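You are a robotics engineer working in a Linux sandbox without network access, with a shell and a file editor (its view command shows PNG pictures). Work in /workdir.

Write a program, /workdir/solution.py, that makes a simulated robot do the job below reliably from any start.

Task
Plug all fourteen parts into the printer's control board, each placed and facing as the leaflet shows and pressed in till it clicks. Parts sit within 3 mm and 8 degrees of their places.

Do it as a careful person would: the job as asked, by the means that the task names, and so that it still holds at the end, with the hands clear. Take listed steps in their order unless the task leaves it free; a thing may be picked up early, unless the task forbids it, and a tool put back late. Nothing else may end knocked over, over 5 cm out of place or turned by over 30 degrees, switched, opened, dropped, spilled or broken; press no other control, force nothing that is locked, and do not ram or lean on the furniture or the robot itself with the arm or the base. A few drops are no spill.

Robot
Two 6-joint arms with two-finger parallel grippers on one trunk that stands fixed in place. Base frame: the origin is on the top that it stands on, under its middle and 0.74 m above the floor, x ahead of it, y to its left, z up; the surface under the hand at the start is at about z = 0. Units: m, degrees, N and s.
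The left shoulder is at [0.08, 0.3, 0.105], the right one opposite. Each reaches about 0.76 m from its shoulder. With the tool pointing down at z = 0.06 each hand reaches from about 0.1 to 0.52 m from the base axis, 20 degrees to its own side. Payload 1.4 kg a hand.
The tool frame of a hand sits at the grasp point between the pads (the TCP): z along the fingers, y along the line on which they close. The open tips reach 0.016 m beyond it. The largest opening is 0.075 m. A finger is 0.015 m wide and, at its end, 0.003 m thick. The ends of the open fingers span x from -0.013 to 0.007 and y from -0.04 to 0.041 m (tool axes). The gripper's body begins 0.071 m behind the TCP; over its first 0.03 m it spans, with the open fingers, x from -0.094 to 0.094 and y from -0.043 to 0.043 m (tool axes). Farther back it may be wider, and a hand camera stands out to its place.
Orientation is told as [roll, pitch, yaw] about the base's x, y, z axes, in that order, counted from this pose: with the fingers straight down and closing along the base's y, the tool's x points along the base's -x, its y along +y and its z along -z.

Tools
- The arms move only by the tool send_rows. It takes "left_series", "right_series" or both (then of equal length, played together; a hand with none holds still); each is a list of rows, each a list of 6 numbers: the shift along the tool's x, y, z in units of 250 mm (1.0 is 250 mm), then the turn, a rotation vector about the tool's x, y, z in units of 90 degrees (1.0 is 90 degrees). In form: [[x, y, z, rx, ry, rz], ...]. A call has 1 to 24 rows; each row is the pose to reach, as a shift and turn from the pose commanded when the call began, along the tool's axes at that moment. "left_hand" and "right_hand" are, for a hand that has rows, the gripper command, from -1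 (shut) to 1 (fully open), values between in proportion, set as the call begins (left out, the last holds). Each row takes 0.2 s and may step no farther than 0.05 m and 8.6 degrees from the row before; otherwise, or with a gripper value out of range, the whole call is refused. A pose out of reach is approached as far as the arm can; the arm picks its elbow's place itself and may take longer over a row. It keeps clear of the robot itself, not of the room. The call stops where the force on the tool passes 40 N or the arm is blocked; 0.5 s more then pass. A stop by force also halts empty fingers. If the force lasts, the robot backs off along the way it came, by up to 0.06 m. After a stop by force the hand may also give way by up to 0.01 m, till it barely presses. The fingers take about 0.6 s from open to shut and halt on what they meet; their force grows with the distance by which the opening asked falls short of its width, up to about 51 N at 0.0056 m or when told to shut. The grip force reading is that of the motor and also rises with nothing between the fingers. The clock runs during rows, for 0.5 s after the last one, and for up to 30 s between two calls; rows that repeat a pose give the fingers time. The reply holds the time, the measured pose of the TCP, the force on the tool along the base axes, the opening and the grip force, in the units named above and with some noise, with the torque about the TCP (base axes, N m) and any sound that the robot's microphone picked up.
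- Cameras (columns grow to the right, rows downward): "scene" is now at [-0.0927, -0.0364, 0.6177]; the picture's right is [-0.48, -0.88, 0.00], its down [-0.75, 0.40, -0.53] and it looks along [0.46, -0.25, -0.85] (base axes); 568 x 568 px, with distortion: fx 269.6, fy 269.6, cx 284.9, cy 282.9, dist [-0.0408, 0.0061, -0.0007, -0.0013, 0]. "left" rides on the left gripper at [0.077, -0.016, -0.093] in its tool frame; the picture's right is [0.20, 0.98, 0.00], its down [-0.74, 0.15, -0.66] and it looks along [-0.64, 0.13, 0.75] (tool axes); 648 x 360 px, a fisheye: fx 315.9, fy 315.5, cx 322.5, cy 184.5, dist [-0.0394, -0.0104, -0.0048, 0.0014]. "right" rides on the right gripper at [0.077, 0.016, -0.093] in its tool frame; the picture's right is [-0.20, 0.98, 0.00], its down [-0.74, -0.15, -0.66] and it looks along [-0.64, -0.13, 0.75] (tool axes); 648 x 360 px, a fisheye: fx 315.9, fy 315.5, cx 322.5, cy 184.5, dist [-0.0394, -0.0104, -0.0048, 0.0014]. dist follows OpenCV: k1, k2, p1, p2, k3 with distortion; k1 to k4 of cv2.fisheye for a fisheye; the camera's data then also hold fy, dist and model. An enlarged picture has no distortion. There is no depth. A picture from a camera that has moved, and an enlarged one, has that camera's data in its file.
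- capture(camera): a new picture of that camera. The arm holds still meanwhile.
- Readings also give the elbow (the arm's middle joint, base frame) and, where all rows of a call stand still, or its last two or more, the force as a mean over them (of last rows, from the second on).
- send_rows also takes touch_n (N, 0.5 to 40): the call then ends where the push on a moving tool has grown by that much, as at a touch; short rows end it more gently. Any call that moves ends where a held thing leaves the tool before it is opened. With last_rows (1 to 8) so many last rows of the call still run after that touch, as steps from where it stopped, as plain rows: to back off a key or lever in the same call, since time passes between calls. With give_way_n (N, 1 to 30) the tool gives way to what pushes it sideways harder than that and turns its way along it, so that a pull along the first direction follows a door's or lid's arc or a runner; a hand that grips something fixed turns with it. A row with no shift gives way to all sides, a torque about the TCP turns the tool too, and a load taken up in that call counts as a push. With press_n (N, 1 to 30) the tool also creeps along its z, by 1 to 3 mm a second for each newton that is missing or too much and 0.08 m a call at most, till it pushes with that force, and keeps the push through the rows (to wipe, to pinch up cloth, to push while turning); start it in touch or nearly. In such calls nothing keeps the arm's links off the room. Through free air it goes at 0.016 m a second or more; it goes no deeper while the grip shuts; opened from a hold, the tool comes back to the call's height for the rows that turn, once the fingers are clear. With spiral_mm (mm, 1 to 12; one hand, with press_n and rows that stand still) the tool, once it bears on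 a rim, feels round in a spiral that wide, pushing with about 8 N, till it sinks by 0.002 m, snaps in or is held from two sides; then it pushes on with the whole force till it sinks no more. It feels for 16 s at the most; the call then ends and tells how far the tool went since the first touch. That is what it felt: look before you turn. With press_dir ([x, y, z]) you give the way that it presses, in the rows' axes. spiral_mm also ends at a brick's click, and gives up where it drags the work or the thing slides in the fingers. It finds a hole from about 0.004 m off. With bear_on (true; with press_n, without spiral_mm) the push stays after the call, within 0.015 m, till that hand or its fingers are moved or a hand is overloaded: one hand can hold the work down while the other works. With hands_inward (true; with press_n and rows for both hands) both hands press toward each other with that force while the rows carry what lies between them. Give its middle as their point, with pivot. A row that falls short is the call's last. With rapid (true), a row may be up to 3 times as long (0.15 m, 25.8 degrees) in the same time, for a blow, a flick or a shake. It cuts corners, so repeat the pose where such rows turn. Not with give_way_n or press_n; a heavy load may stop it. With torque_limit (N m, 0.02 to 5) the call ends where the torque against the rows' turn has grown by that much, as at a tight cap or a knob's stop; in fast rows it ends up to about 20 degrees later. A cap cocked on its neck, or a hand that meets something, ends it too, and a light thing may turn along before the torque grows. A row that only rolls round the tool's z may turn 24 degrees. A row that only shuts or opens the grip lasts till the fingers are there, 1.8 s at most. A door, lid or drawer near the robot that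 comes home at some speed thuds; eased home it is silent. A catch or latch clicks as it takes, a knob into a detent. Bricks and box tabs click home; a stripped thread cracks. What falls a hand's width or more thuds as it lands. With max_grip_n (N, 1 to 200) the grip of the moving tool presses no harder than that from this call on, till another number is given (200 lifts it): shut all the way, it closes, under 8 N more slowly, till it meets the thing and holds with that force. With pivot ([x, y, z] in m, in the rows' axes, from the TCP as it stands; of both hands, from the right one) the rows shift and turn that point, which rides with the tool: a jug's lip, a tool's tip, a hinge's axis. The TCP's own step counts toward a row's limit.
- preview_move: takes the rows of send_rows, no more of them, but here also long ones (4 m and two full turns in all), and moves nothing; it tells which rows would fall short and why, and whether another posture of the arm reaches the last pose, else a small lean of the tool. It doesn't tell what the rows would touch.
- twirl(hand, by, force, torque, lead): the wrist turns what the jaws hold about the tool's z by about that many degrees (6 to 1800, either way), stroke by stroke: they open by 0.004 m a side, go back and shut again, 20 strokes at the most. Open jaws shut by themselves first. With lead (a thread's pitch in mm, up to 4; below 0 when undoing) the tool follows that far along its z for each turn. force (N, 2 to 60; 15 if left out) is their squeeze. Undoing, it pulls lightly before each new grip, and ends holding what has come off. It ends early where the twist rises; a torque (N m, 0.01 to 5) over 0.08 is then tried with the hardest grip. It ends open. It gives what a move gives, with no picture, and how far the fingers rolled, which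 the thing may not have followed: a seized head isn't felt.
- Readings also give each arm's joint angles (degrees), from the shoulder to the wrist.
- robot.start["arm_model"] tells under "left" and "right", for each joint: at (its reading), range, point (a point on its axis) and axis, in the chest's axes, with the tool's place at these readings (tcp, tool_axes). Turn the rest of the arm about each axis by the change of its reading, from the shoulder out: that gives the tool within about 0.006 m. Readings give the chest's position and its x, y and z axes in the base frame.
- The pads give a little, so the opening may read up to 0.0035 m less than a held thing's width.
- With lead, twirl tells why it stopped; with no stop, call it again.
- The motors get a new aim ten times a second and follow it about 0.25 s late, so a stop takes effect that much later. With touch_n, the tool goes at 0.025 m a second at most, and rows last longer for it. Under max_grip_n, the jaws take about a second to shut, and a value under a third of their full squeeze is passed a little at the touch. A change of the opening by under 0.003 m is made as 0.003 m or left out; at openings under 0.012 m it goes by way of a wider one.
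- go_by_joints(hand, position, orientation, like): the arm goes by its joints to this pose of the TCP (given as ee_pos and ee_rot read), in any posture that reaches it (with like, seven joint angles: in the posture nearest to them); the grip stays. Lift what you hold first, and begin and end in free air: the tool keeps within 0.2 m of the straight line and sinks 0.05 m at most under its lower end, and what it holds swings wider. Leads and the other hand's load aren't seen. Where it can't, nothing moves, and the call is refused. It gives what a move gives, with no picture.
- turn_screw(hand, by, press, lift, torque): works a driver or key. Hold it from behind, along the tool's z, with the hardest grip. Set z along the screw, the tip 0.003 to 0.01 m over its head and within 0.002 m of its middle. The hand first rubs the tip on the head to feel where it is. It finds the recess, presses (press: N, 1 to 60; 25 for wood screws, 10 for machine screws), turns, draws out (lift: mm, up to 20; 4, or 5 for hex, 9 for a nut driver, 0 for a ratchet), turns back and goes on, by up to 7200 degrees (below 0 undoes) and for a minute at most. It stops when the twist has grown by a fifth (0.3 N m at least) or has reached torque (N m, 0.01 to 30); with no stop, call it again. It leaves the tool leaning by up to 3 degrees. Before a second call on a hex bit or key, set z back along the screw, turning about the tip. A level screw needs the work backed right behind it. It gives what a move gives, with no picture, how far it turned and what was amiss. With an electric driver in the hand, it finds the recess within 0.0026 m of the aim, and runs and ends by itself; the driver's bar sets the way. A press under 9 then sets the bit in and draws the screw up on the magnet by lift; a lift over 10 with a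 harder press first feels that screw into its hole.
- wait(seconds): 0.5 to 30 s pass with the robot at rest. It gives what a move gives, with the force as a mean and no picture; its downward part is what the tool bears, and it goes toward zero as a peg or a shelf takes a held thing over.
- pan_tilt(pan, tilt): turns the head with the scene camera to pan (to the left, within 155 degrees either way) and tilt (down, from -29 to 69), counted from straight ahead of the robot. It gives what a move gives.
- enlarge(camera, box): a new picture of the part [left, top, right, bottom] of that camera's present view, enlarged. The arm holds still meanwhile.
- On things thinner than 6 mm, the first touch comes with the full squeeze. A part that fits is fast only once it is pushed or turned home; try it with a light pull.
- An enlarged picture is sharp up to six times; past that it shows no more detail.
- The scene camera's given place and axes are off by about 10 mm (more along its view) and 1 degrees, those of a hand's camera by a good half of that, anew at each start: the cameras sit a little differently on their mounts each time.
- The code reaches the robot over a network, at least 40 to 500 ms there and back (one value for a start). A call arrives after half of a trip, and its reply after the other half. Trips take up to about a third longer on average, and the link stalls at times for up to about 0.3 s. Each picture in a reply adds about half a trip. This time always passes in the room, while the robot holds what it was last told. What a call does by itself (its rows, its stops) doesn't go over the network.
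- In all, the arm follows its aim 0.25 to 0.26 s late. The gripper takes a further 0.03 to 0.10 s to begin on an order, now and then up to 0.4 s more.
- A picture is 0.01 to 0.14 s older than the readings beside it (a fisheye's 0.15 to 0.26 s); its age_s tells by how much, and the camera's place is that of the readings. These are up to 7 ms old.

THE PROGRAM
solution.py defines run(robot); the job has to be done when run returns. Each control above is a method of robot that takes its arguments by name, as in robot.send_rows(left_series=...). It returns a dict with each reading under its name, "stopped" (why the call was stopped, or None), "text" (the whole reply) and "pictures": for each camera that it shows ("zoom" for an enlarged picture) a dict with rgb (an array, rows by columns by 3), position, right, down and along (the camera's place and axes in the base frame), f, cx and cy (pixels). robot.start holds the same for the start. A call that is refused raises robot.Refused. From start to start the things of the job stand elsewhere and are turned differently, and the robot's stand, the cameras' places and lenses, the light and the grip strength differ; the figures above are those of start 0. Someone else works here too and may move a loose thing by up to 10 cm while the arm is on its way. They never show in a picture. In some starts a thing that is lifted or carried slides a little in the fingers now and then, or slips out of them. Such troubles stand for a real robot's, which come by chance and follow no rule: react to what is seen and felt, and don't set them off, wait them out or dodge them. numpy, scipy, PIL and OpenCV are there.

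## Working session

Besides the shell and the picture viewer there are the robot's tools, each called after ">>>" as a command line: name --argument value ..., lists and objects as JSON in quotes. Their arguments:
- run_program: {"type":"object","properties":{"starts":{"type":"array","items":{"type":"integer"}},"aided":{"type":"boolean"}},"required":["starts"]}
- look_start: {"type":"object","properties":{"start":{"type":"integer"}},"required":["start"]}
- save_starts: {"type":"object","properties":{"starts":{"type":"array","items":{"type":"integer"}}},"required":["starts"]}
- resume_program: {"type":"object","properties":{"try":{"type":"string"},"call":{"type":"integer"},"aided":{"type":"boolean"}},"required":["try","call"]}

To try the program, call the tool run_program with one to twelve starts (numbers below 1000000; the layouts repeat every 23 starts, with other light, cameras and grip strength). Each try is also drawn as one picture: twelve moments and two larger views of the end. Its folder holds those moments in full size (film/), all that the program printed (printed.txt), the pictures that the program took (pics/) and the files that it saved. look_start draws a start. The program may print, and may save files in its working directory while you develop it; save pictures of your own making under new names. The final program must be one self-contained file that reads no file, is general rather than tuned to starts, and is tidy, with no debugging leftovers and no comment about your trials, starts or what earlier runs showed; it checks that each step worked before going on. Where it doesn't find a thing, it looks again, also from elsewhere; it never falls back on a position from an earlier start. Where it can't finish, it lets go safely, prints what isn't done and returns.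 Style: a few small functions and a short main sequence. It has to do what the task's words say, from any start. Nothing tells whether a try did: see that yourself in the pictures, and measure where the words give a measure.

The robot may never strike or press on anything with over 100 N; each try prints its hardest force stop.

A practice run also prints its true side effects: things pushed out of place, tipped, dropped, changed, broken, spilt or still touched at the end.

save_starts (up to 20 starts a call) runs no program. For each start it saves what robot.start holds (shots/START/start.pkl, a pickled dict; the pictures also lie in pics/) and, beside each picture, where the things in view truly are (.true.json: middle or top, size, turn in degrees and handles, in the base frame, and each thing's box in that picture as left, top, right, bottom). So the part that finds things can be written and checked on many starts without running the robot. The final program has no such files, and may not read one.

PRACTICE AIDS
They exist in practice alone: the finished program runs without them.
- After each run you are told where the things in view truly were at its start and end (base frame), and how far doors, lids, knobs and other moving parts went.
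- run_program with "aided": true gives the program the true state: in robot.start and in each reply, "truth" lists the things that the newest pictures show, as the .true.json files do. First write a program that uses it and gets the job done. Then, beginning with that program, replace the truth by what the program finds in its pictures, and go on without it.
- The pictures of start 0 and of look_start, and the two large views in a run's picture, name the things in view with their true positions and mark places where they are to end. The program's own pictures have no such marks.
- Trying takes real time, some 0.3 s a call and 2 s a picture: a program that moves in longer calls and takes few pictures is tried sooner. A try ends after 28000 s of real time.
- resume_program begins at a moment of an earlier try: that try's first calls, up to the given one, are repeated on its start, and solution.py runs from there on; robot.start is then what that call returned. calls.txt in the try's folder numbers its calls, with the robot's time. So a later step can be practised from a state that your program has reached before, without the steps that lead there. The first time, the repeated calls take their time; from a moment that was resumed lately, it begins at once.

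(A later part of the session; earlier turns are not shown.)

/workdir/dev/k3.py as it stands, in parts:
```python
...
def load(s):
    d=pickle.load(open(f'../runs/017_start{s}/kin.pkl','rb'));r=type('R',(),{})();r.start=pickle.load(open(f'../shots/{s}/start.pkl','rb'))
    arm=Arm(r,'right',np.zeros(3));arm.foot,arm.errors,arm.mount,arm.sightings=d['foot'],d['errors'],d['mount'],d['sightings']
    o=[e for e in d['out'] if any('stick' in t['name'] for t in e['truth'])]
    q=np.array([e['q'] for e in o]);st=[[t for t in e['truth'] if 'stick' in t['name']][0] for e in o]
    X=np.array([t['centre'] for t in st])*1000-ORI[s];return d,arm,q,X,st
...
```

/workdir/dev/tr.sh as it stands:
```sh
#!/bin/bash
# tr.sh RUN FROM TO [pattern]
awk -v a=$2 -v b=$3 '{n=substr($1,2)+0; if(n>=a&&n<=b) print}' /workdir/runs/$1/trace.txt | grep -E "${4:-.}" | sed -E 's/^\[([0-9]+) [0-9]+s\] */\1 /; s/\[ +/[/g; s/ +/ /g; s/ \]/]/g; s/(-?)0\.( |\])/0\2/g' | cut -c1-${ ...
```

View /workdir/runs/019_start2/film.png

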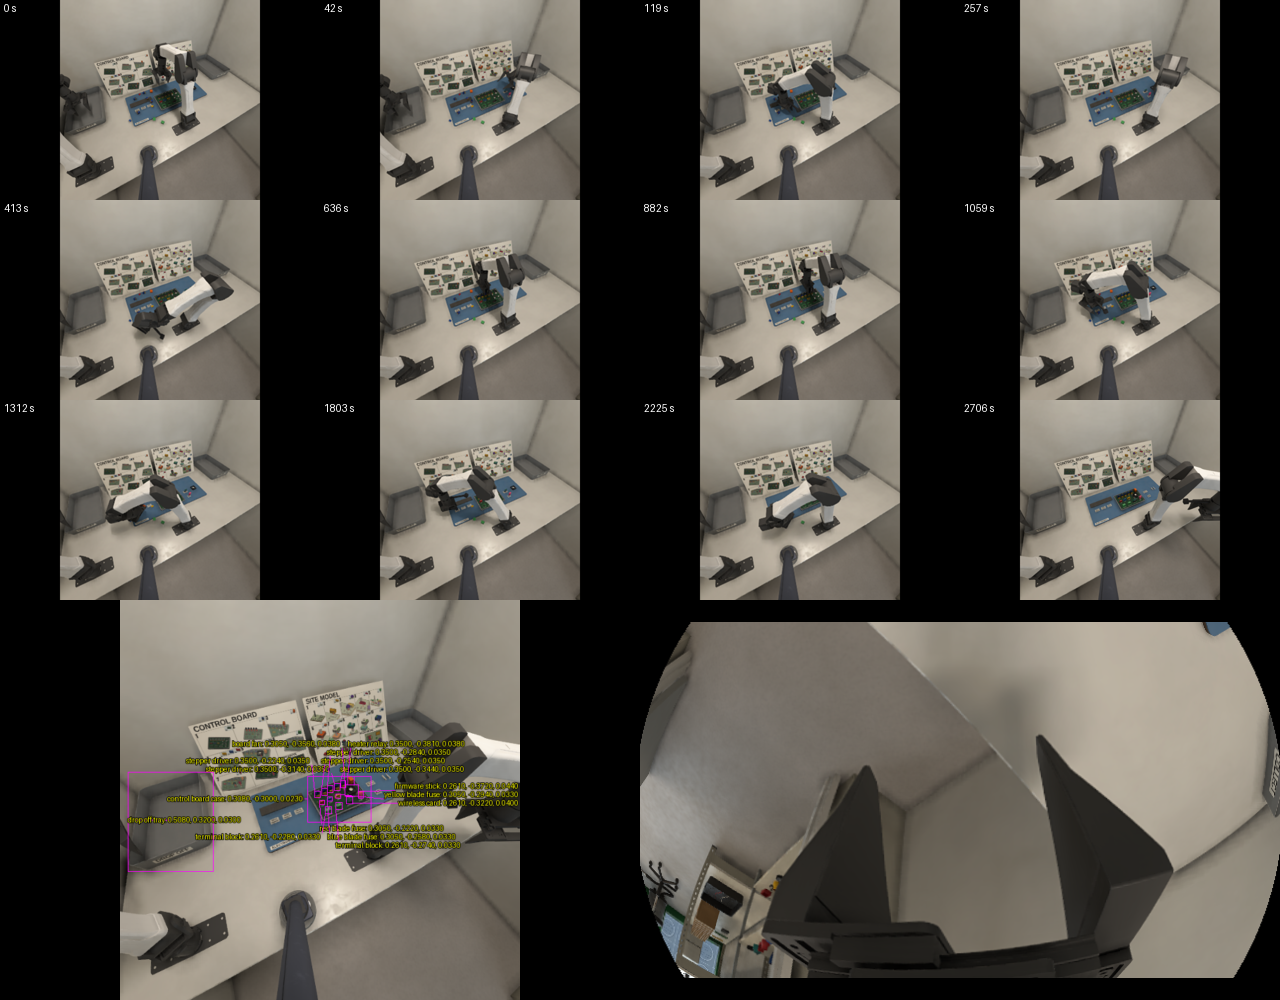

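```bash
cd /workdir && W=190 dev/tr.sh 019_start0 295 386 ; echo; W=170 dev/tr.sh 019_start0 1073 1200 | head -40
```

```text
295 look stepper driver odds 784 per 2.1 at [42.2 -13.7 35.8] moved [-0.2 0 0.3] up [-0.0, -0.0, 1.0] turned 0 rested [0.1 0.1 -0.2] lead 763 in 2
295 ===== stepper driver 5
299 look stepper driver odds 721 per 1.5 at [105.4 321.5 18.7] moved [-1. 1.8 2.6] up [1.0, 0.0, 0.02] turned 3 rested [0 0 0] lead 468 in 2
299 plan 1s right LAY y lean 1 0 pad [-2. 0 9.] width 20.4 open 34.4 to [-33.5 288.5 15.4] q [43. 40 -18. 66. 1. -10]
304 fingers 0 -> 18.9 miss [1. 1.4 2.6] shift [-0.2 0.1 0.1] F [-0.6, -0.9, 0.1]
310 fingers 34 -> 33.9 miss [0.1 -0.4 6.3] shift [2.8 3.3 -0.1] F [0.5, 0.1, 2.5]
315 look stepper driver odds 975 per 2.1 at [-24.8 280.2 15.5] moved [0.2 0.2 0] up [1.0, -0.0, -0.0] turned 0 rested [0.7 -0.1 -1.4] lead 492 in 2
315 plan 0s right UP y lean 40 40 pad [2.3 1.1 21.7] width 13.7 open 27.7 to [-24.5 279.8 9.2] q [35. 11. 29. 58. 40 -100]
320 fingers 0 -> 12.9 miss [0.4 0.2 0.8] shift [0.5 -0.2 0.1] F [-0.9, -0.1, 0.1]
327 fingers 28 -> 27.9 miss [-1.6 -0.7 4.8] shift [1.3 0.7 -0.7] F [-1.4, -0.7, -0.1]
334 look stepper driver odds 750 per 2.1 at [-26.1 278.8 20] moved [0.2 -1.9 -1.] up [-0.0, 0.0, 1.0] turned 10 rested [-0.2 0.2 -1.7] lead 691 in 2
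334 plan 0s right PLUG x lean 0 0 pad [0 -3. 17.] width 14.8 open 28.8 to [42.5 -43.7 23.5] q [54. 15. 18. 57. 0 -4.]
339 fingers 0 -> 13.8 miss [0.1 -0.2 0.3] shift [0.4 0.1 0.1] F [1.9, 1.6, 0.7]
340 text: ['stopped in row 6 (right hand): the held thing left the tool; the commanded pose is now the measured one']
340 HITCH stopped in row 6 (right hand): the held thing left the tool; the commanded pose is now the measured one
341 fingers 29 -> 29.1 miss [0.1 -0.2 0.3] shift [0 0 -0.1] F [-0.1, 0.1, 0.0]
348 case [0.7 -0.3 -0.2] head [0.1 -0.1 -0.1 0 0 0] matches [0.56, 0.43, 0.43]
348 gather 9s heat[118,103] term[-121,263] term[-125,217] step[-23,280] blue[-78,317] yell[91,-113] firm[-43,-168] red[118,144] wire[5,-163]
353 HITCH the part isn't there
353 look stepper driver odds -768 per -2.5 at [2.7 276.4 8.5] moved [28.9 -2.4 -11.5] up [-0.2, 0.72, -0.66] turned 141 rested [0 0 0]
358 case [0.7 -0.2 -0.2] head [0.1 -0.1 -0.1 0 0 0] matches [0.55, 0.43, 0.43]
358 gather 8s heat[118,103] term[-121,263] term[-124,216] step[-55,200] blue[-76,317] yell[91,-113] red[118,144] wire[4,-163] firm[-47,-168]
364 look stepper driver odds 667 per 1.8 at [-55. 199.8 20] moved [-0.4 0 -1.3] up [-0.0, -0.0, 1.0] turned 9 rested [0 0 0.2] lead 688 in 2
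364 plan 0s right PLUG x lean 0 0 pad [0 -3. 17.] width 14.8 open 28.8 to [42.5 -44.4 23.5] q [47. -2. 37. 55. 0 1.]
369 fingers 0 -> 13.8 miss [-0.6 -0.1 -0.9] shift [0.4 0 0] F [0.5, 1.1, 0.1]
373 in hand [-0.4 0.2 -1.5 0.1 1.4 0.1] odds 591 per 1.8
373 board [0.1 0.8 0.1 -0.1 -0.1 0.2] 0.43 0.43 case [0.7 0.4 0]
375 settled in 1 [-0.3 0.6 -0.8]
379 text: ['heard: snap']
380 press held z [0.8 -0.1 -1.2 -2. -0.9] xy [0.1 -0.1] [-0.4 -0.2] F 15 open 13.8 clicks 1 True
381 fingers 29 -> 28.8 miss [0.1 -0.1 0.8] shift [-0.1 -0.1 0.1] F [0.0, -0.5, 0.1]
386 look stepper driver odds 691 per 1.7 at [42.1 -43.9 35.8] moved [-0.6 -0.4 0.3] up [-0.0, -0.0, 1.0] turned 1 rested [-0.1 -0.1 0.2] lead 720 in 2
386 ===== heater relay 6

1073 look board fan odds 810 per 0.5 at [-2.5 -55.8 38.7] moved [-0.3 -0.9 0.7] up [-0.0, 0.0, 1.0] turned 0 rested [0 0 0]
1073 ===== terminal block 9
1079 look terminal block odds 949 per 2.0 at [-124.3 216.2 9.9] moved [0.2 -0.9 -2.5] up [0.02, 0.89, -0.46] turned 51 rested [0.5 0.2 -0.3] lead 42 in 2
1079 plan 1s right LAY x lean 17 10 pad [0 -1.1 9.5] width 22.0 open 36.0 to [-156. 262.4 7.1] q [50 7. 38. 59. 11. 33.]
1084 fingers 0 -> 21.3 miss [0.3 0.1 -0.7] shift [0.4 -0.1 0] F [0.0, 0.5, -0.5]
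1091 fingers 36 -> 36.0 miss [0.1 0 7.5] shift [0.4 -0.5 0.2] F [0.5, 0.1, -0.5]
1097 look terminal block odds 1030 per 2.0 at [-168.2 259.9 7.1] moved [-3.2 -0.1 0] up [-0.0, 1.0, -0.0] turned 2 rested [-0.2 0.4 -1.2] lead 115 in 2
1097 plan 0s right UP x lean 45 40 pad [0 0.6 14.2] width 22.0 open 36.0 to [-145.4 -200.1 0.5] q [111. -7. 50 53. -44. 102.]
1099 HITCH the arm fell short
1105 case [0.8 -0.3 -0.2] head [-0.1 0.1 0.1 0 0 0] matches [0.55, 0.42, 0.42]
1105 gather 2s term[-122,263] term[-167,258] blue[-67,297] red[-27,257] wire[5,-163]
1111 look terminal block odds 1109 per 2.3 at [-168.1 260.5 7.1] moved [0.1 0.5 0] up [0.0, 1.0, 0.0] turned 2 rested [0.5 0.8 -1.7] lead 103 in 2
1111 plan 0s right UP x lean 45 40 pad [0 0.6 14.2] width 22.0 open 36.0 to [115.1 -39.6 8.5] q [110 -5. 49. 54. -44. 105.]
1113 HITCH the arm fell short
1119 case [0.8 -0.3 -0.2] head [0 0 -0.1 0 0 0] matches [0.56, 0.43, 0.43]
1119 gather 2s term[-122,263] term[-167,258] blue[-67,297] red[-27,257] wire[5,-163]
1125 look terminal block odds 1122 per 2.3 at [-167.9 260.3 7.1] moved [0.2 -0.1 0] up [0.0, 1.0, 0.0] turned 0 rested [0.5 0.8 -1.6] lead 97 in 2
1125 plan 0s right UP x lean 45 40 pad [0 0.6 14.2] width 22.0 open 36.0 to [-145.4 -200.1 0.5] q [110 -5. 49. 54. -44. 105.]
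1127 HITCH the arm fell short
1133 case [0.8 -0.3 -0.2] head [0 0 0 0 0 0] matches [0.55, 0.43, 0.43]
1133 gather 2s term[-122,263] term[-167,258] blue[-67,297] red[-27,257] wire[5,-163]
1139 look terminal block odds 1102 per 2.3 at [-168.3 260.7 7.1] moved [-0.4 0.3 0] up [0.0, 1.0, 0.0] turned 0 rested [0.6 1.1 -2.1] lead 93 in 2
1139 plan 0s right UP x lean 45 40 pad [0 0.6 14.2] width 22.0 open 36.0 to [-145.4 -200.1 0.5] q [111. -5. 49. 54. -44. 104.]
1141 HITCH the arm fell short
1147 case [0.8 -0.3 -0.2] head [0 0 0 0 0 0] matches [0.55, 0.43, 0.43]
1147 gather 2s term[-122,263] term[-167,258] blue[-67,297] red[-27,257] wire[5,-163]
1153 look terminal block odds 1149 per 2.4 at [-168.4 260.1 7.1] moved [-0.1 -0.6 0] up [0.0, 1.0, 0.0] turned 0 rested [0.2 0.3 -0.6] lead 96 in 2
1153 plan 0s right UP x lean 40 40 pad [0 0.3 13.5] width 22.0 open 36.0 to [-145.7 -200.2 1.] q [106. -8. 50 51. -39. 98.]
1155 HITCH the arm fell short
1161 case [0.8 -0.2 -0.2] head [0 0 -0.1 0 0 0] matches [0.56, 0.43, 0.43]
1161 gather 2s term[-122,263] term[-167,258] blue[-67,297] red[-27,257] wire[5,-163]
1167 look terminal block odds 1133 per 2.4 at [-168.6 260 7.1] moved [-0.1 -0.2 0] up [0.0, 1.0, 0.0] turned 1 rested [0.2 0.3 -0.6] lead 99 in 2
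1167 plan 0s right UP x lean 40 40 pad [0 0.3 13.5] width 22.0 open 36.0 to [115.2 -39.3 9.] q [106. -8. 49. 52. -39. 99.]
1169 HITCH the arm fell short
1175 case [0.8 -0.2 -0.2] head [0 0 0 0 0 0] matches [0.56, 0.43, 0.43]
1175 gather 3s term[-122,263] term[-167,258] blue[-67,297] red[-27,257] wire[5,-163]
1181 look terminal block odds 1158 per 2.4 at [-168.2 260.2 7.1] moved [0.4 0.2 0] up [0.0, 1.0, 0.0] turned 1 rested [0.1 0.2 -0.5] lead 101 in 2
1181 plan 0s right UP x lean 40 45 pad [0 6.8 7.3] width 22.0 open 36.0 to [-165.3 279.8 0.5] q [123. 6. 50 49. -36. -61.]
1184 HITCH the arm fell short
1190 case [0.8 -0.3 -0.2] head [0 0 0 0 0 0] matches [0.55, 0.43, 0.42]
```

```bash
cd /workdir && W=190 dev/tr.sh 019_start7 715 900 ; W=190 dev/tr.sh 019_start0 1412 1513
```

```text
716 in hand [1.7 0.7 1.1 0.1 0.3 -0.2] odds 437 per 1.5
716 board [0.4 0.5 0.5 0.1 -0.2 0] 0.34 0.35 case [1.8 0.6 0.1]
721 settled in 4 [0.3 -1.2 0.3]
724 fingers 33 -> 32.8 miss [0.6 -1.4 -0.7] shift [0.8 0.3 2.2] F [0.0, 1.2, 0.8]
729 look yellow fuse odds 490 per 2.6 at [15.5 169.7 19.4] moved [0 -0.3 0] up [0.0, 0.0, 1.0] turned 5 rested [0.1 -0.1 -0.3]
729 plan 0s right PLUG y lean 0 0 pad [3. 0 16.4] width 5.4 open 19.4 to [-1.2 6.6 23.5] q [20 -6. 40 56. 0 109.]
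734 fingers 0 -> 4.3 miss [1. 0.1 0.2] shift [0.3 0 0.2] F [3.0, 1.2, -0.1]
737 in hand [0.7 0.5 0.6 -0.2 -0.1 0.5] odds 228 per 2.6
737 board [-0.4 -0.6 -0.6 -0.2 -0.2 -0.2] 0.37 0.37 case [1.4 0 -0.1]
740 settled in 2 [-0.3 0 0]
742 wiggle 2.5 [-2.2 1.2 5.7] -> [-2.4 0.9 5.4] turn [0.1 0.4 0.4]
743 wiggle 3.5 [-2.4 0.9 5.4] -> [-1.8 0.2 5.7] turn [0.2 0.3 0.4]
744 wiggle 4.5 [-1.8 0.2 5.7] -> [0.8 -0.2 4.2] turn [-0.1 -0.2 0.3]
749 text: ['heard: snap']
750 press held z [4.2 3.8 2.7 1.6 0.4 -3.6 -1.] xy [0.8 -0.2] [-0.9 -0.5] F 23 open 4.3 clicks 1 True
751 fingers 19 -> 19.3 miss [-2.2 1.2 5.7] shift [-0.1 -0.2 0.1] F [-0.8, 0.8, -1.9]
756 look yellow fuse odds 253 per 1.4 at [-2.4 6.3 33.3] moved [-0.8 0.4 0.3] up [-0.0, -0.0, 1.0] turned 2 rested [0.2 -0.2 -0.5]
756 ===== board fan 10
761 HITCH the part isn't there
761 look board fan odds 104 per 0.1 at [8.7 -261. 17.1] moved [-1.3 -6. -3.] up [0.34, 0.1, 0.93] turned 175 rested [0 0 0]
766 case [1.3 -0.3 -0.4] head [0.1 0 0 0 0 0] matches [0.57, 0.53, 0.53]
766 gather 2s term[-82,240] term[-125,275] firm[-45,-174] wire[5,-163]
770 HITCH the part isn't there
770 look board fan odds 21 per 0.0 at [6.8 -262.6 16.] moved [-3.2 -7.6 -4.1] up [0.13, 0.18, 0.98] turned 93 rested [0 0 0]
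772 gather 0s boar[9,-257]
777 look board fan odds 428 per 0.3 at [10.2 -258.1 20.7] moved [1.3 -0.9 1.3] up [0.2, -0.17, 0.96] turned 27 rested [0 0 0]
777 plan 0s right PLUG y lean 0 0 pad [3. 0 3.1] width 40.0 open 59.7 to [-2.1 -56.2 32.9] q [-58. 33. -6. 64. 0 24.]
782 fingers 0 -> 39.3 miss [-0.1 -1. 1.3] shift [0.1 0.2 0.1] F [-1.2, 2.7, 0.7]
784 text: ['stopped in row 9 (right hand): the held thing left the tool; the commanded pose is now the measured one']
784 HITCH stopped in row 9 (right hand): the held thing left the tool; the commanded pose is now the measured one
785 fingers 54 -> 54.5 miss [0.4 -0.4 -2.4] shift [0.1 0.2 0] F [0.4, 0.3, -0.1]
791 case [1.3 -0.3 -0.4] head [-0.1 0 0.1 0 0 0] matches [0.57, 0.54, 0.53]
791 gather 2s term[-125,275] term[-83,240] firm[-46,-170] wire[5,-162]
795 HITCH the part isn't there
795 look board fan odds -2543 per -2.8 at [9.3 -255.9 17.6] moved [-0.8 2.2 -3.1] up [-0.23, -0.85, 0.47] turned 97 rested [0 0 0]
800 case [1.3 -0.3 -0.4] head [0.1 0 -0.1 0 0 0] matches [0.57, 0.54, 0.53]
800 gather 2s term[-125,275] term[-80,239] firm[-45,-173] wire[5,-163]
805 HITCH the part isn't there
805 look board fan odds -2806 per -2.8 at [6.7 -251.4 29.] moved [-3.5 6.7 8.3] up [-0.19, -0.71, -0.68] turned 125 rested [0 0 0]
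807 gather 0s boar[74,-189]
811 look board fan odds 528 per 0.4 at [75.8 -190.6 16.3] moved [1.6 -1.3 -1.5] up [0.12, -0.24, -0.96] turned 5 rested [0 0 0]
811 plan 0s right LAY x lean 8 10 pad [0 -0.5 2.1] width 40.0 open 54.0 to [-185. -240 10.2] q [-39. 38. -14. 73. 3. -35.]
816 fingers 0 -> 0.0 miss [0.5 -0.1 3.9] shift [0.2 -1. 1.1] F [0.0, -0.3, 1.4]
817 fingers 62 -> 61.5 miss [0.5 -0.1 3.9] shift [0.1 0.1 0.1] F [1.0, -0.7, 1.8]
818 HITCH the fingers didn't get the part
823 case [1.3 -0.3 -0.4] head [0 0 0.1 0 0 0] matches [0.57, 0.54, 0.53]
823 gather 2s term[-82,240] term[-125,275] firm[-44,-174] wire[5,-163]
828 look board fan odds 408 per 0.3 at [76. -174.5 19.4] moved [0.2 16. 3.1] up [-0.1, -0.26, -0.96] turned 13 rested [0 0 0]
828 plan 0s right LAY x lean 8 10 pad [0 -0.5 2.1] width 40.0 open 54.0 to [-185. -240 10.2] q [-33. 32. -4. 65. -7. -25.]
833 fingers 0 -> 0.0 miss [0.3 0.2 -1.] shift [1. 1.2 2.8] F [0.6, 0.2, 1.0]
834 fingers 62 -> 62.4 miss [0.3 0.2 -1.] shift [0.3 -0.4 -0.1] F [-0.3, 0.7, 0.7]
835 HITCH the fingers didn't get the part
840 case [1.2 -0.2 -0.4] head [0 0 0 0 0 0] matches [0.58, 0.53, 0.53]
840 gather 2s term[-80,240] term[-125,275] firm[-45,-176] wire[5,-163]
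845 HITCH the part isn't there
845 look board fan odds 313 per 0.2 at [71. -192.2 19.5] moved [-5. -17.7 0.1] up [-0.13, 0.27, -0.95] turned 175 rested [0 0 0]
850 case [1.2 -0.2 -0.4] head [0 0 -0.1 0 0 0] matches [0.58, 0.53, 0.53]
850 gather 2s term[-125,275] term[-81,238] firm[-45,-175] wire[5,-163]
855 look board fan odds 613 per 0.5 at [70.8 -193.8 14.2] moved [-5.2 -19.3 -5.3] up [0.37, -0.09, -0.92] turned 30 rested [0 0 0]
855 plan 0s right LAY y lean 9 15 pad [0.8 0 2.2] width 40.0 open 54.0 to [-65. -220 18.2] q [-49. 37. -10 72. 2. 51.]
860 fingers 0 -> 38.9 miss [0.6 -0.5 2.7] shift [-0.2 0.3 0.2] F [-0.7, 0.4, 0.1]
866 fingers 54 -> 53.9 miss [-1.3 -0.3 7.9] shift [-0.3 0 0.4] F [0.5, 0.4, 0.2]
871 look board fan odds 914 per 0.6 at [-63.7 -219.3 13.1] moved [1.3 0.7 0] up [-0.0, 0.0, -1.0] turned 0 rested [-0.1 -0.1 -0.2]
871 plan 0s right LAY y lean 0 0 pad [3. 0 4.1] width 40.0 open 54.0 to [-145. -200 10.2] q [-71. 11. 25. 54. -1. 78.]
876 fingers 0 -> 39.1 miss [-0.9 0.7 0.6] shift [0.7 -0.5 0.2] F [-0.1, 1.4, -0.7]
882 fingers 54 -> 54.0 miss [-0.1 0.9 1.3] shift [-0.2 0 0.1] F [1.1, -1.7, -0.7]
887 HITCH the part isn't there
887 look board fan odds -37 per -0.1 at [-143.3 -199.8 4.3] moved [1.7 0.2 -0.8] up [0.19, -0.91, 0.37] turned 162 rested [0 0 0]
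892 case [1.3 -0.3 -0.4] head [0 0 0.1 0 0 0] matches [0.56, 0.53, 0.53]
892 gather 2s term[-81,240] term[-125,275] wire[5,-162]
896 HITCH the part isn't there
896 look board fan odds -61 per -0.1 at [-145.6 -193.8 16.8] moved [-0.6 6.2 11.7] up [-0.2, -0.77, -0.61] turned 173 rested [0 0 0]
898 gather 0s 
900 gather 0s 
1412 look wireless card odds 436 per 1.2 at [-46.7 -20.8 40.8] moved [-0.8 1. 0.3] up [0.0, -0.0, 1.0] turned 0 rested [-0.6 0.5 1.9] lead 395 in 2
1412 ===== firmware stick 12
1416 look firmware stick odds 1006 per 2.3 at [-42.8 -170.2 30.5] moved [2.2 -0.2 -0.4] up [0.03, 0.06, 1.0] turned 4 rested [0 0 0]
1416 plan 1s right PLUG x lean 0 0 pad [0 0 20] width 18.0 open 32.8 to [-45.9 -71.8 23.5] q [-48. 9. 24. 56. -1. -47.]
1421 fingers 0 -> 16.8 miss [-0.8 0.6 -0.4] shift [0.2 -0.2 0] F [-0.2, -0.4, -0.1]
1424 in hand [1. -0.1 0.8 0.1 -1.2 -0.1] odds 1357 per 2.5
1424 board [-0.7 0.1 -0.1 0 -0.1 0.1] 0.40 0.40 case [0.4 0.3 0]
1427 settled in 2 [0.1 0.1 0.1]
1429 wiggle 2.5 [-0.5 1. 6.9] -> [-0.4 1.2 6.6] turn [0.1 0.3 -0.1]
1430 wiggle 3.5 [-0.4 1.2 6.6] -> [-0.4 -0.2 7.] turn [-0.2 0.1 0]
1431 wiggle 4.5 [-0.4 -0.2 7.] -> [-0.4 -0.7 6.8] turn [-0.3 0 0.1]
1438 press held z [6.8 6.6 6.3 6.1 5.6 3.3 2.6 7.1] xy [-0.4 -0.7] [-2. 1.3] F 32 open 16.8 clicks 0 True
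1439 fingers 32 -> 31.8 miss [-0.5 1. 6.9] shift [2.5 -1.7 -0.8] F [0.2, -0.4, 2.8]
1444 look firmware stick odds 1187 per 2.0 at [-32.7 -88.8 33.2] moved [13.2 -17. -11.3] up [-0.01, -0.96, -0.26] turned 110 rested [0 0 0]
1444 plan 0s right LAY z lean 28 25 pad [-2.1 -4.5 21.] width 42.0 open 51.0 to [-165. -261. 4.5] q [-33. 6. 27. 74. -23. 98.]
1449 fingers 0 -> 40.8 miss [-0.3 0.4 0.7] shift [0 -0.2 0] F [-1.7, 0.3, 0.3]
1456 fingers 56 -> 55.8 miss [0.8 1.9 2.6] shift [-0.4 -2.6 0.1] F [-0.3, 0.0, 1.0]
1462 look firmware stick odds 1401 per 2.1 at [-163.7 -238.1 4.5] moved [1.3 1.9 0] up [0.0, -1.0, 0.0] turned 2 rested [0.4 -0.6 -1.3]
1462 plan 0s right UP x lean 40 45 pad [0 -3.1 23.6] width 18.0 open 32.0 to [14.6 220 10.1] q [-82. -17. 60 5. -4. 6.]
1467 fingers 0 -> 17.1 miss [-0.5 2.6 1.9] shift [1. -3.6 2.1] F [-0.2, -2.0, 0.9]
1472 in hand [-0.1 0.3 0.7 0.7 0.9 0.1] odds 825 per 2.7
1472 board [-0.7 0.2 0.3 0.1 0 0] 0.49 0.49 case [0.4 0.3 0]
1476 settled in 3 [-0.3 -0.2 -1.]
1479 fingers 32 -> 32.1 miss [0.3 -1.5 1.3] shift [0.1 0 0] F [-0.3, 0.0, -0.7]
1484 look firmware stick odds 1416 per 2.3 at [24.3 219.5 28.] moved [8. -0.5 -3.] up [-0.02, -0.58, 0.81] turned 31 rested [0 0 0]
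1484 plan 0s right PLUG x lean 26 10 pad [0 -8.2 15.5] width 18.0 open 32.0 to [-46.6 -71.7 23.5] q [27. 32. 3. 78. 12. 26.]
1490 fingers 0 -> 17.1 miss [0 0.2 0.2] shift [-0.2 0.2 0.2] F [-0.5, 0.5, 0.5]
1494 in hand [-0.7 0.1 0 0.7 -1.8 -0.3] odds 1273 per 2.2
1494 board [0 -0.1 0.1 0 -0.1 -0.1] 0.39 0.39 case [0.5 0.2 -0.1]
1497 settled in 2 [-0.2 -0.1 -0.1]
1499 wiggle 2.5 [-2. 1.5 8.3] -> [-2.3 1.3 8.1] turn [0.3 0.2 -0.1]
1500 wiggle 3.5 [-2.3 1.3 8.1] -> [-1.8 1.1 8.] turn [0.1 0.2 -0.3]
1501 wiggle 4.5 [-1.8 1.1 8.] -> [0.6 -0.5 4.6] turn [-0.1 -0.3 -0.2]
1505 text: ['heard: snap']
1506 press held z [4.6 4.1 3. 1.7 -2.7 -1.6] xy [0.6 -0.5] [-0.1 0.1] F 19 open 17.1 clicks 1 True
1507 fingers 32 -> 32.1 miss [-2. 1.5 8.3] shift [0 0 0.1] F [0.6, 1.0, -1.4]
1513 look firmware stick odds 939 per 2.3 at [-44.5 -72.1 43.] moved [2. -0.3 -1.5] up [0.02, 0.04, 1.0] turned 3 rested [0 0 0]
1513 ===== red fuse 13
```

```bash
cd /workdir && W=170 dev/tr.sh 019_start5 440 900 | grep -v -E "gather|case \[|settled" | cut -c1-165
```

```text
444 fingers 0 -> 18.0 miss [0 0.4 1.2] shift [0 0 -0.1] F [-0.2, 0.2, 0.5]
448 in hand [-2. 0.2 -0.3 0 -0.9 0] odds 343 per 1.2
454 wiggle 2.5 [-1.8 -1.7 6.] -> [-1.6 -1.9 5.1] turn [-0.8 0.2 1.1]
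455 wiggle 3.5 [-1.6 -1.9 5.1] -> [-3.7 0 2.6] turn [-1. 0.8 1.9]
457 fingers 33 -> 33.0 miss [-1.8 -1.7 6.] shift [-7.6 4.4 -8.9] F [0.4, 0.6, 1.4]
463 look red fuse odds 352 per 1.8 at [38.4 172.6 16.2] moved [22.8 2.6 -3.1] up [-0.14, 0.88, -0.45] turned 113 rested [0 0 0]
463 plan 0s right LAY x lean 14 10 pad [0 2.9 8.7] width 19.0 open 33.0 to [-20.3 251.8 12.3] q [23. 27. 7. 74. -2. 30]
468 fingers 0 -> 0.0 miss [1.8 0 2.3] shift [0.1 0.1 -0.2] F [4.6, 1.0, 1.1]
469 fingers 41 -> 41.0 miss [1.8 0 2.3] shift [-0.1 0.1 0.1] F [1.4, -0.1, -0.8]
470 HITCH the fingers didn't get the part
480 look red fuse odds 593 per 2.1 at [45.8 170.7 10.7] moved [7.4 -1.9 -5.5] up [-0.0, -1.0, 0.0] turned 153 rested [-0.1 0 0.1]
480 plan 0s right LAY x lean 10 10 pad [0 -3.4 13.1] width 19.0 open 33.0 to [-20.3 251.8 10.8] q [25. 6. 30 48. -5. 24.]
485 fingers 0 -> 17.7 miss [-2.7 -1.1 1.6] shift [1.3 0.5 0.2] F [1.7, 0.4, 0.3]
491 fingers 33 -> 32.8 miss [0.1 0.6 1.8] shift [-2. -1. 0.3] F [0.2, 1.1, -0.5]
496 look red fuse odds 619 per 2.2 at [-23.5 257.3 10.8] moved [1.5 -2.7 0] up [0.0, -1.0, -0.0] turned 1 rested [0 0 0]
496 plan 0s right UP x lean 40 45 pad [0 -5.4 13.9] width 19.0 open 33.0 to [14.7 170 9.9] q [72. 36. 8. 78. -30 -42.]
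501 fingers 0 -> 18.0 miss [-0.1 0.1 2.6] shift [0 0.2 0.1] F [-0.1, -0.7, 0.5]
505 in hand [-1.9 0.4 0.4 -0.2 -1.4 0.3] odds 375 per 1.3
510 wiggle 2.5 [0.6 -0.9 5.7] -> [1.3 -1.4 5.1] turn [-0.5 -0.2 -0.1]
511 wiggle 3.5 [1.3 -1.4 5.1] -> [0.3 -1.5 3.8] turn [-0.6 -0.1 -0.8]
512 wiggle 4.5 [0.3 -1.5 3.8] -> [-1.2 -1.2 2.4] turn [-1. -0.1 -1.8]
514 fingers 33 -> 33.0 miss [0.6 -0.9 5.7] shift [-17.4 0.4 -12.7] F [1.7, -1.4, 1.9]
519 look red fuse odds 450 per 2.1 at [19.1 171.6 22.1] moved [3.6 1.6 2.7] up [0.35, -0.24, 0.9] turned 23 rested [0 0 0]
519 plan 0s right PLUG x lean 21 10 pad [0 1.6 17.8] width 19.0 open 33.0 to [-2.1 77.8 23.5] q [33. 24. 9. 76. -16. 34.]
524 fingers 0 -> 18.0 miss [0.6 0.6 1.4] shift [-0.1 -0.4 0.2] F [0.2, 1.7, 0.9]
527 in hand [2.1 0.1 1. 1.3 -0.5 -1.3] odds 547 per 2.1
534 wiggle 2.5 [-1.4 -0.1 6.2] -> [-1.5 -0.2 6.1] turn [0.1 0.2 0.1]
535 wiggle 3.5 [-1.5 -0.2 6.1] -> [-1.5 -0.3 5.9] turn [0.1 0.2 0.4]
536 wiggle 4.5 [-1.5 -0.3 5.9] -> [-1.4 -0.6 5.8] turn [0.1 0.2 0.4]
540 text: ['heard: snap']
541 press held z [5.8 5.7 5.1 3.9 -1.1 1.2] xy [-1.4 -0.6] [-2. 0] F 21 open 17.7 clicks 1 True
542 fingers 33 -> 32.8 miss [-1.4 -0.1 6.2] shift [0.1 -0.2 -0.1] F [-0.6, 1.2, 0.0]
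547 look red fuse odds 220 per 1.1 at [-2.5 78.3 33.3] moved [-1. -0.2 0.3] up [-0.0, 0.0, 1.0] turned 1 rested [0.1 0 -0.2]
547 ===== blue fuse 8
552 look blue fuse odds 652 per 2.3 at [144.6 234.4 10.7] moved [2.6 1.7 0.1] up [-0.0, -1.0, 0.0] turned 1 rested [0.1 0.1 -0.2]
552 plan 0s right LAY x lean 0 0 pad [0 -3. 6.4] width 19.0 open 33.0 to [-20.3 251.8 10.8] q [23. 37. -12. 68. -1. 51.]
557 fingers 0 -> 18.0 miss [0.1 -0.1 0.9] shift [0.1 -0.2 0.1] F [-3.7, -0.5, 0.2]
563 fingers 33 -> 33.0 miss [-1.6 -2.8 1.3] shift [1.5 2.2 -0.3] F [-0.2, -0.4, 0.4]
568 look blue fuse odds 655 per 2.3 at [-25.5 253.6 10.8] moved [-0.5 -6.4 0] up [0.0, -1.0, 0.0] turned 0 rested [0 -0.1 0.2]
568 plan 0s right UP x lean 35 45 pad [0 -4.9 12.9] width 19.0 open 33.0 to [14.4 170 10] q [71. 31. 12. 74. -27. -45.]
573 fingers 0 -> 18.0 miss [0.4 -0.4 1.4] shift [0.2 -0.2 0] F [0.5, 0.7, -0.1]
577 in hand [-2.3 0.4 -1.6 0.2 -8.3 -0.2] odds 160 per 0.6
583 wiggle 2.5 [-2. -1.8 6.] -> [-2.4 -1.9 5.4] turn [-0.6 0.3 0.2]
584 wiggle 3.5 [-2.4 -1.9 5.4] -> [-2.1 -2.4 4.9] turn [-0.5 0.1 0.2]
585 wiggle 4.5 [-2.1 -2.4 4.9] -> [-2.8 -2. 4.8] turn [-0.9 0.3 1.4]
589 in hand [-2.5 0.2 -1.8 0.2 -8.3 0] odds 271 per 1.0
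597 fingers 33 -> 33.0 miss [2.6 1.2 2.9] shift [0.2 0.1 0] F [-0.1, 0.6, 0.9]
602 look blue fuse odds 541 per 2.2 at [20.5 171.6 19.8] moved [4.5 1.6 0.5] up [-0.02, -0.51, 0.86] turned 21 rested [0 0 0]
602 plan 0s right PLUG x lean 21 10 pad [0 2.4 12.9] width 19.0 open 28.0 to [-1.5 42.5 23.5] q [20 30 5. 78. 6. 16.]
607 fingers 0 -> 26.0 miss [0.1 0.1 -0.3] shift [0.1 -0.4 0] F [-0.3, -0.1, -0.3]
608 fingers 36 -> 36.0 miss [0.1 0.1 -0.3] shift [0 0 0] F [-0.4, -0.9, -0.3]
609 HITCH the fingers didn't get the part
620 look blue fuse odds 471 per 2.2 at [19.5 171.9 19.2] moved [-1. 0.3 -0.6] up [0.01, -0.42, 0.91] turned 6 rested [0 0 0]
620 plan 0s right PLUG x lean 20 5 pad [0 -3.6 16.2] width 19.0 open 33.0 to [-2.2 41.9 23.5] q [21. 28. 7. 78. 5. 18.]
625 fingers 0 -> 18.0 miss [0.3 -0.5 -1.] shift [0.1 -0.5 0] F [-3.8, -0.5, 0.1]
628 in hand [0.3 0.1 0.2 0.2 -0.2 0.1] odds 385 per 1.7
632 wiggle 2.5 [-1.9 0.2 6.1] -> [-1.8 0.1 6.] turn [-0.1 0.5 0.4]
633 wiggle 3.5 [-1.8 0.1 6.] -> [-1.5 -0.3 6.1] turn [0.1 0.1 0.3]
634 wiggle 4.5 [-1.5 -0.3 6.1] -> [1.5 -0.3 4.5] turn [0.1 -0.4 0.1]
638 text: ['heard: snap']
639 press held z [4.5 4.3 3.4 2. -1.5 -0.9] xy [1.5 -0.3] [1.4 -0.1] F 20 open 18.0 clicks 1 True
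640 fingers 33 -> 33.0 miss [-1.9 0.2 6.1] shift [0 -0.1 0] F [-0.4, 0.1, -0.3]
645 look blue fuse odds 245 per 1.3 at [-2.1 42.4 33.3] moved [-0.4 0 0.3] up [0.0, -0.0, 1.0] turned 1 rested [-0.1 0.1 0.2]
645 ===== yellow fuse 9
650 look yellow fuse odds 664 per 2.3 at [112. -48.6 10.7] moved [7.4 -5.3 -7.5] up [0.0, -1.0, 0.0] turned 90 rested [0.7 -0.7 -1.5]
650 plan 0s right LAY x lean 0 0 pad [0 -3. 6.4] width 19.0 open 33.0 to [-20.3 251.8 10.8] q [-22. 16. 21. 57. -2. 107.]
655 fingers 0 -> 18.0 miss [-2.5 1.4 1.6] shift [0.7 0 0] F [-1.5, 1.4, -1.0]
662 fingers 33 -> 33.0 miss [-1.6 -2.3 1.2] shift [1.5 2.1 -0.3] F [-0.7, -1.2, 0.4]
667 look yellow fuse odds 645 per 2.3 at [-26.5 255.7 10.8] moved [-1.5 -4.3 0] up [0.0, -1.0, -0.0] turned 1 rested [-0.2 -0.7 1.3]
667 plan 0s right UP x lean 40 45 pad [0 -5.4 13.9] width 19.0 open 33.0 to [14.7 170 9.9] q [72. 35. 8. 78. -29. -41.]
672 fingers 0 -> 18.0 miss [-1.4 -1.6 1.2] shift [0.1 0 0] F [-0.4, -3.7, -0.1]
676 in hand [-2.2 0.1 -1.1 0.2 -9.7 0] odds 555 per 1.9
683 wiggle 2.5 [-0.2 -1.4 5.4] -> [-0.5 -0.8 5.2] turn [-0.5 -0.4 0.4]
684 wiggle 3.5 [-0.5 -0.8 5.2] -> [0 -1.1 5.2] turn [-0.3 -0.8 0.1]
685 wiggle 4.5 [0 -1.1 5.2] -> [0.9 -1.1 5.3] turn [-0.4 -0.5 0.1]
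689 in hand [-2.4 0.2 -1.4 0.4 -10.1 -0.3] odds 543 per 1.9
696 wiggle 2.5 [-1. -0.6 6.] -> [-1. -1.5 5.8] turn [-0.1 0.1 0.8]
697 wiggle 3.5 [-1. -1.5 5.8] -> [-0.7 -1.2 5.5] turn [-0.3 0 0.1]
698 wiggle 4.5 [-0.7 -1.2 5.5] -> [0.1 -0.6 5.6] turn [-0.1 0 0.1]
702 in hand [-2.4 -0.1 -1.6 0.2 -11.4 -0.3] odds 496 per 1.7
707 wiggle 2.5 [1.6 0.5 5.] -> [1.3 1. 4.7] turn [0 -0.7 0.4]
708 wiggle 3.5 [1.3 1. 4.7] -> [3.7 1.8 2.] turn [0.3 -0.5 0.2]
711 HITCH the part doesn't go in
716 fingers 33 -> 33.0 miss [0.4 -1.1 2.] shift [0.2 -0.1 0] F [-0.6, -0.6, 0.7]
728 look yellow fuse odds 685 per 2.4 at [-26.7 256.2 10.8] moved [-0.2 0.5 0] up [0.0, -1.0, 0.0] turned 0 rested [-0.5 -0.9 1.7]
728 plan 0s right UP x lean 40 45 pad [0 -5.4 13.9] width 19.0 open 33.0 to [14.7 170 9.9] q [72. 36. 8. 78. -29. -41.]
733 fingers 0 -> 18.0 miss [0 -0.2 1.2] shift [0.2 -0.2 0.1] F [0.2, -0.3, 0.2]
737 in hand [-2.5 0.3 -0.9 0 -1.1 0] odds 585 per 2.1
744 wiggle 2.5 [-0.2 0.7 5.3] -> [-0.1 -0.8 4.7] turn [-0.6 -0.4 0.9]
745 wiggle 3.5 [-0.1 -0.8 4.7] -> [-1.7 0.2 3.6] turn [-0.3 0 1.4]
746 wiggle 4.5 [-1.7 0.2 3.6] -> [-2.8 0.1 2.6] turn [0 0.4 0.7]
748 fingers 33 -> 33.0 miss [-0.2 0.7 5.3] shift [-14. 7.3 -10.5] F [1.2, -2.3, 3.8]
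751 HITCH the arm fell short
761 look yellow fuse odds 664 per 2.4 at [45.5 170.8 10.8] moved [2.3 0.8 -0.2] up [-0.0, 1.0, 0.0] turned 1 rested [0 0 0]
761 plan 0s right LAY x lean 0 0 pad [0 3. 15.4] width 19.0 open 33.0 to [-20.3 251.8 10.8] q [23. 15. 22. 57. -1. 22.]
766 fingers 0 -> 18.0 miss [-0.2 -0.2 0.7] shift [0 -0.3 0] F [-0.2, -0.6, -0.1]
772 fingers 33 -> 33.0 miss [-1.2 -0.9 1.4] shift [1.9 1.4 0] F [2.8, 2.7, 0.9]
777 look yellow fuse odds 670 per 2.4 at [-25.5 258.6 10.8] moved [-0.5 -1.4 0] up [-0.0, 1.0, -0.0] turned 1 rested [-0.2 0 0.3]
777 plan 0s right UP x lean 35 45 pad [0 4.9 12.9] width 19.0 open 33.0 to [14.4 170 10] q [71. 32. 10 75. -27. -45.]
782 fingers 0 -> 18.0 miss [-1.1 -1.7 1.5] shift [0.1 0 0.1] F [-1.0, -2.4, -0.2]
786 in hand [-3. 0.4 -1. -0.2 -1.2 0.1] odds 424 per 1.5
793 wiggle 2.5 [1.2 -1.7 5.5] -> [1.2 -0.6 5.1] turn [-0.6 -0.5 0]
794 wiggle 3.5 [1.2 -0.6 5.1] -> [0.1 -0.9 3.9] turn [-0.6 -0.6 -1.]
795 wiggle 4.5 [0.1 -0.9 3.9] -> [-1. -1.2 2.4] turn [-0.8 0.1 -1.4]
797 fingers 33 -> 33.0 miss [1.2 -1.7 5.5] shift [-12.9 -1. -10] F [2.8, -1.0, 2.0]
803 look yellow fuse odds 654 per 2.4 at [19.9 171.1 20.7] moved [3.9 1.1 1.5] up [0.0, 0.41, 0.91] turned 14 rested [0 0 0]
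803 plan 0s right PLUG x lean 19 5 pad [0 -2.4 16.7] width 19.0 open 33.0 to [-2.2 6. 23.5] q [20 29. 6. 78. 5. 18.]
808 fingers 0 -> 17.7 miss [-0.2 0 -0.6] shift [-0.1 0 0.1] F [-0.5, -0.3, 0.2]
811 in hand [0 0.3 0.5 -0.2 3.7 0.2] odds 433 per 1.7
818 wiggle 2.5 [1.3 -0.3 5.9] -> [1.2 0.1 5.7] turn [0 -0.2 0.2]
819 wiggle 3.5 [1.2 0.1 5.7] -> [1.1 -0.1 5.6] turn [0 -0.2 0.1]
820 wiggle 4.5 [1.1 -0.1 5.6] -> [1.1 -0.1 5.6] turn [-0.1 -0.3 0.4]
824 text: ['heard: snap']
825 press held z [5.6 5.5 4.6 3.5 -0.8 0.5] xy [1.1 -0.1] [0.6 0.6] F 20 open 17.7 clicks 1 True
826 fingers 33 -> 32.8 miss [1.3 -0.3 5.9] shift [0 0 0.1] F [-2.2, 0.6, -1.1]
831 look yellow fuse odds 286 per 1.5 at [-2. 6.7 33.3] moved [-0.4 0.9 0.3] up [-0.0, -0.0, 1.0] turned 1 rested [-0.1 0.2 0.4]
831 ===== board fan 10
837 look board fan odds 800 per 0.5 at [10.9 -257.6 19.6] moved [0.9 -2.6 -0.5] up [0.02, -0.0, 1.0] turned 1 rested [0 0 0]
837 plan 0s right PLUG x lean 0 0 pad [0 -3. 6.1] width 40.0 open 54.6 to [-1.7 -56.2 32.9] q [-48. 32. -4. 66. -3. -50]
842 fingers 0 -> 39.0 miss [-0.6 1.7 -0.4] shift [-0.1 -0.2 0.2] F [-3.9, 3.0, 1.0]
845 in hand [0 0.2 -0.8 -0.1 0 0] odds 884 per 0.6
850 wiggle 2.5 [-2.9 1.5 4.6] -> [-2.8 1.6 4.6] turn [0.4 0.5 -0.1]
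851 wiggle 3.5 [-2.8 1.6 4.6] -> [-2.9 1.4 4.5] turn [0.3 0.6 0]
852 wiggle 4.5 [-2.9 1.4 4.5] -> [-4.2 1.6 4.3] turn [0.4 0.8 0]
856 in hand [0 0.2 -0.8 -0.1 0 0.1] odds 892 per 0.6
860 wiggle 2.5 [-1. 0.3 3.8] -> [-1.2 -0.7 3.7] turn [0.1 0.3 -0.2]
861 wiggle 3.5 [-1.2 -0.7 3.7] -> [-1.4 -0.3 3.6] turn [0 0.4 0]
862 wiggle 4.5 [-1.4 -0.3 3.6] -> [-1.5 0.3 3.7] turn [0.2 0.5 -0.2]
869 press held z [3.7 3.5 3.3 3.1 2.5 0.2 -0.8 3.6] xy [-1.5 0.3] [-3.2 2.] F 31 open 39.0 clicks 0 True
870 fingers 54 -> 54.0 miss [-1. 0.3 3.8] shift [1.9 -0.4 -0.5] F [2.1, 0.2, 1.5]
876 look board fan odds 969 per 0.6 at [-5.2 -55.4 40] moved [-3.5 0.8 2.] up [0.01, -0.09, 1.0] turned 6 rested [0 0 0]
887 press TOP z [3.7 3.3 3.2 2.9 2.7 1.1 -0.9 3.6] xy [-1.8 0.8] [-3.3 2.3] F 31 open 0.0 clicks 0 True
892 look board fan odds 794 per 0.5 at [-4.9 -55.6 39.9] moved [0.2 -0.3 -0.1] up [-0.01, -0.09, 1.0] turned 1 rested [0 0 0]
```

```bash
cd /workdir && ls runs/019_start5 | grep -v -E "jpg|state" ; sed -n '508,516p' runs/019_start5/calls.txt | cut -c1-300; python3 - <<'E'
import pickle
s=pickle.load(open('/workdir/shots/2/start.pkl','rb'))
for j in s['arm_model']['right']['joints'] if isinstance(s['arm_model']['right'],dict) and 'joints' in s['arm_model']['right'] else [s['arm_model']['right']]: print(j)
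E
grep -h "text:" runs/019_start*/trace.txt | sed -E 's/^\[[0-9]+ [0-9]+s\] *//' | cut -c1-120 | sort | uniq -c | sort -rn | head
```

```text
calls.txt
film
film.png
log.pkl
pics
printed.txt
solution.py
trace.txt
508 1460.4 s send_rows
509 1462.6 s send_rows
510 1466.3 s send_rows
511 1467.9 s send_rows
512 1469.3 s send_rows
513 1470.3 s send_rows
514 1471.3 s send_rows
515 1473.7 s send_rows
516 1478.5 s send_rows
{'at': [0.54, 25.41, 0.0, 73.58, 81.72, 89.26, 0.83], 'range': [[-148.0, 173.0], [-88.0, 118.0], [0.0, 0.0], [2.0, 175.0], [-88.0, 88.0], [2.0, 178.0], [-118.0, 118.0]], 'point': [[0.06, -0.3, -0.0409], [0.08, -0.2998, 0.0], [0.08, -0.2998, 0.0], [0.1933, -0.2987, 0.2385], [0.4446, -0.2963, 0.2594], [0.4832, -0.296, 0.185], [0.4433, -0.2959, 0.1502]], 'axis': [[0.0, 0.0, 1.0], [-0.0095, 1.0, 0.0], [0.0, 0.0, 0.0], [-0.0095, 1.0, 0.0], [-0.0095, 1.0, 0.0], [-0.9999, -0.0095, 0.0125], [-0.0126, 0.0128, -0.9998]], 'slides': [False, False, False, False, False, False, False], 'tcp': [0.3976, -0.294, 0.0197], 'tool_axes': [[-0.9999, 0.005, 0.0127], [0.0051, 0.9999, 0.0128], [-0.0126, 0.0128, -0.9998]]}
     83 text: ['heard: snap']
      2 text: ['stopped in row 6 (right hand): the held thing left the tool; the commanded pose is now the measured one']
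      1 text: ['stopped in row 9 (right hand): the held thing left the tool; the commanded pose is now the measured one']
```

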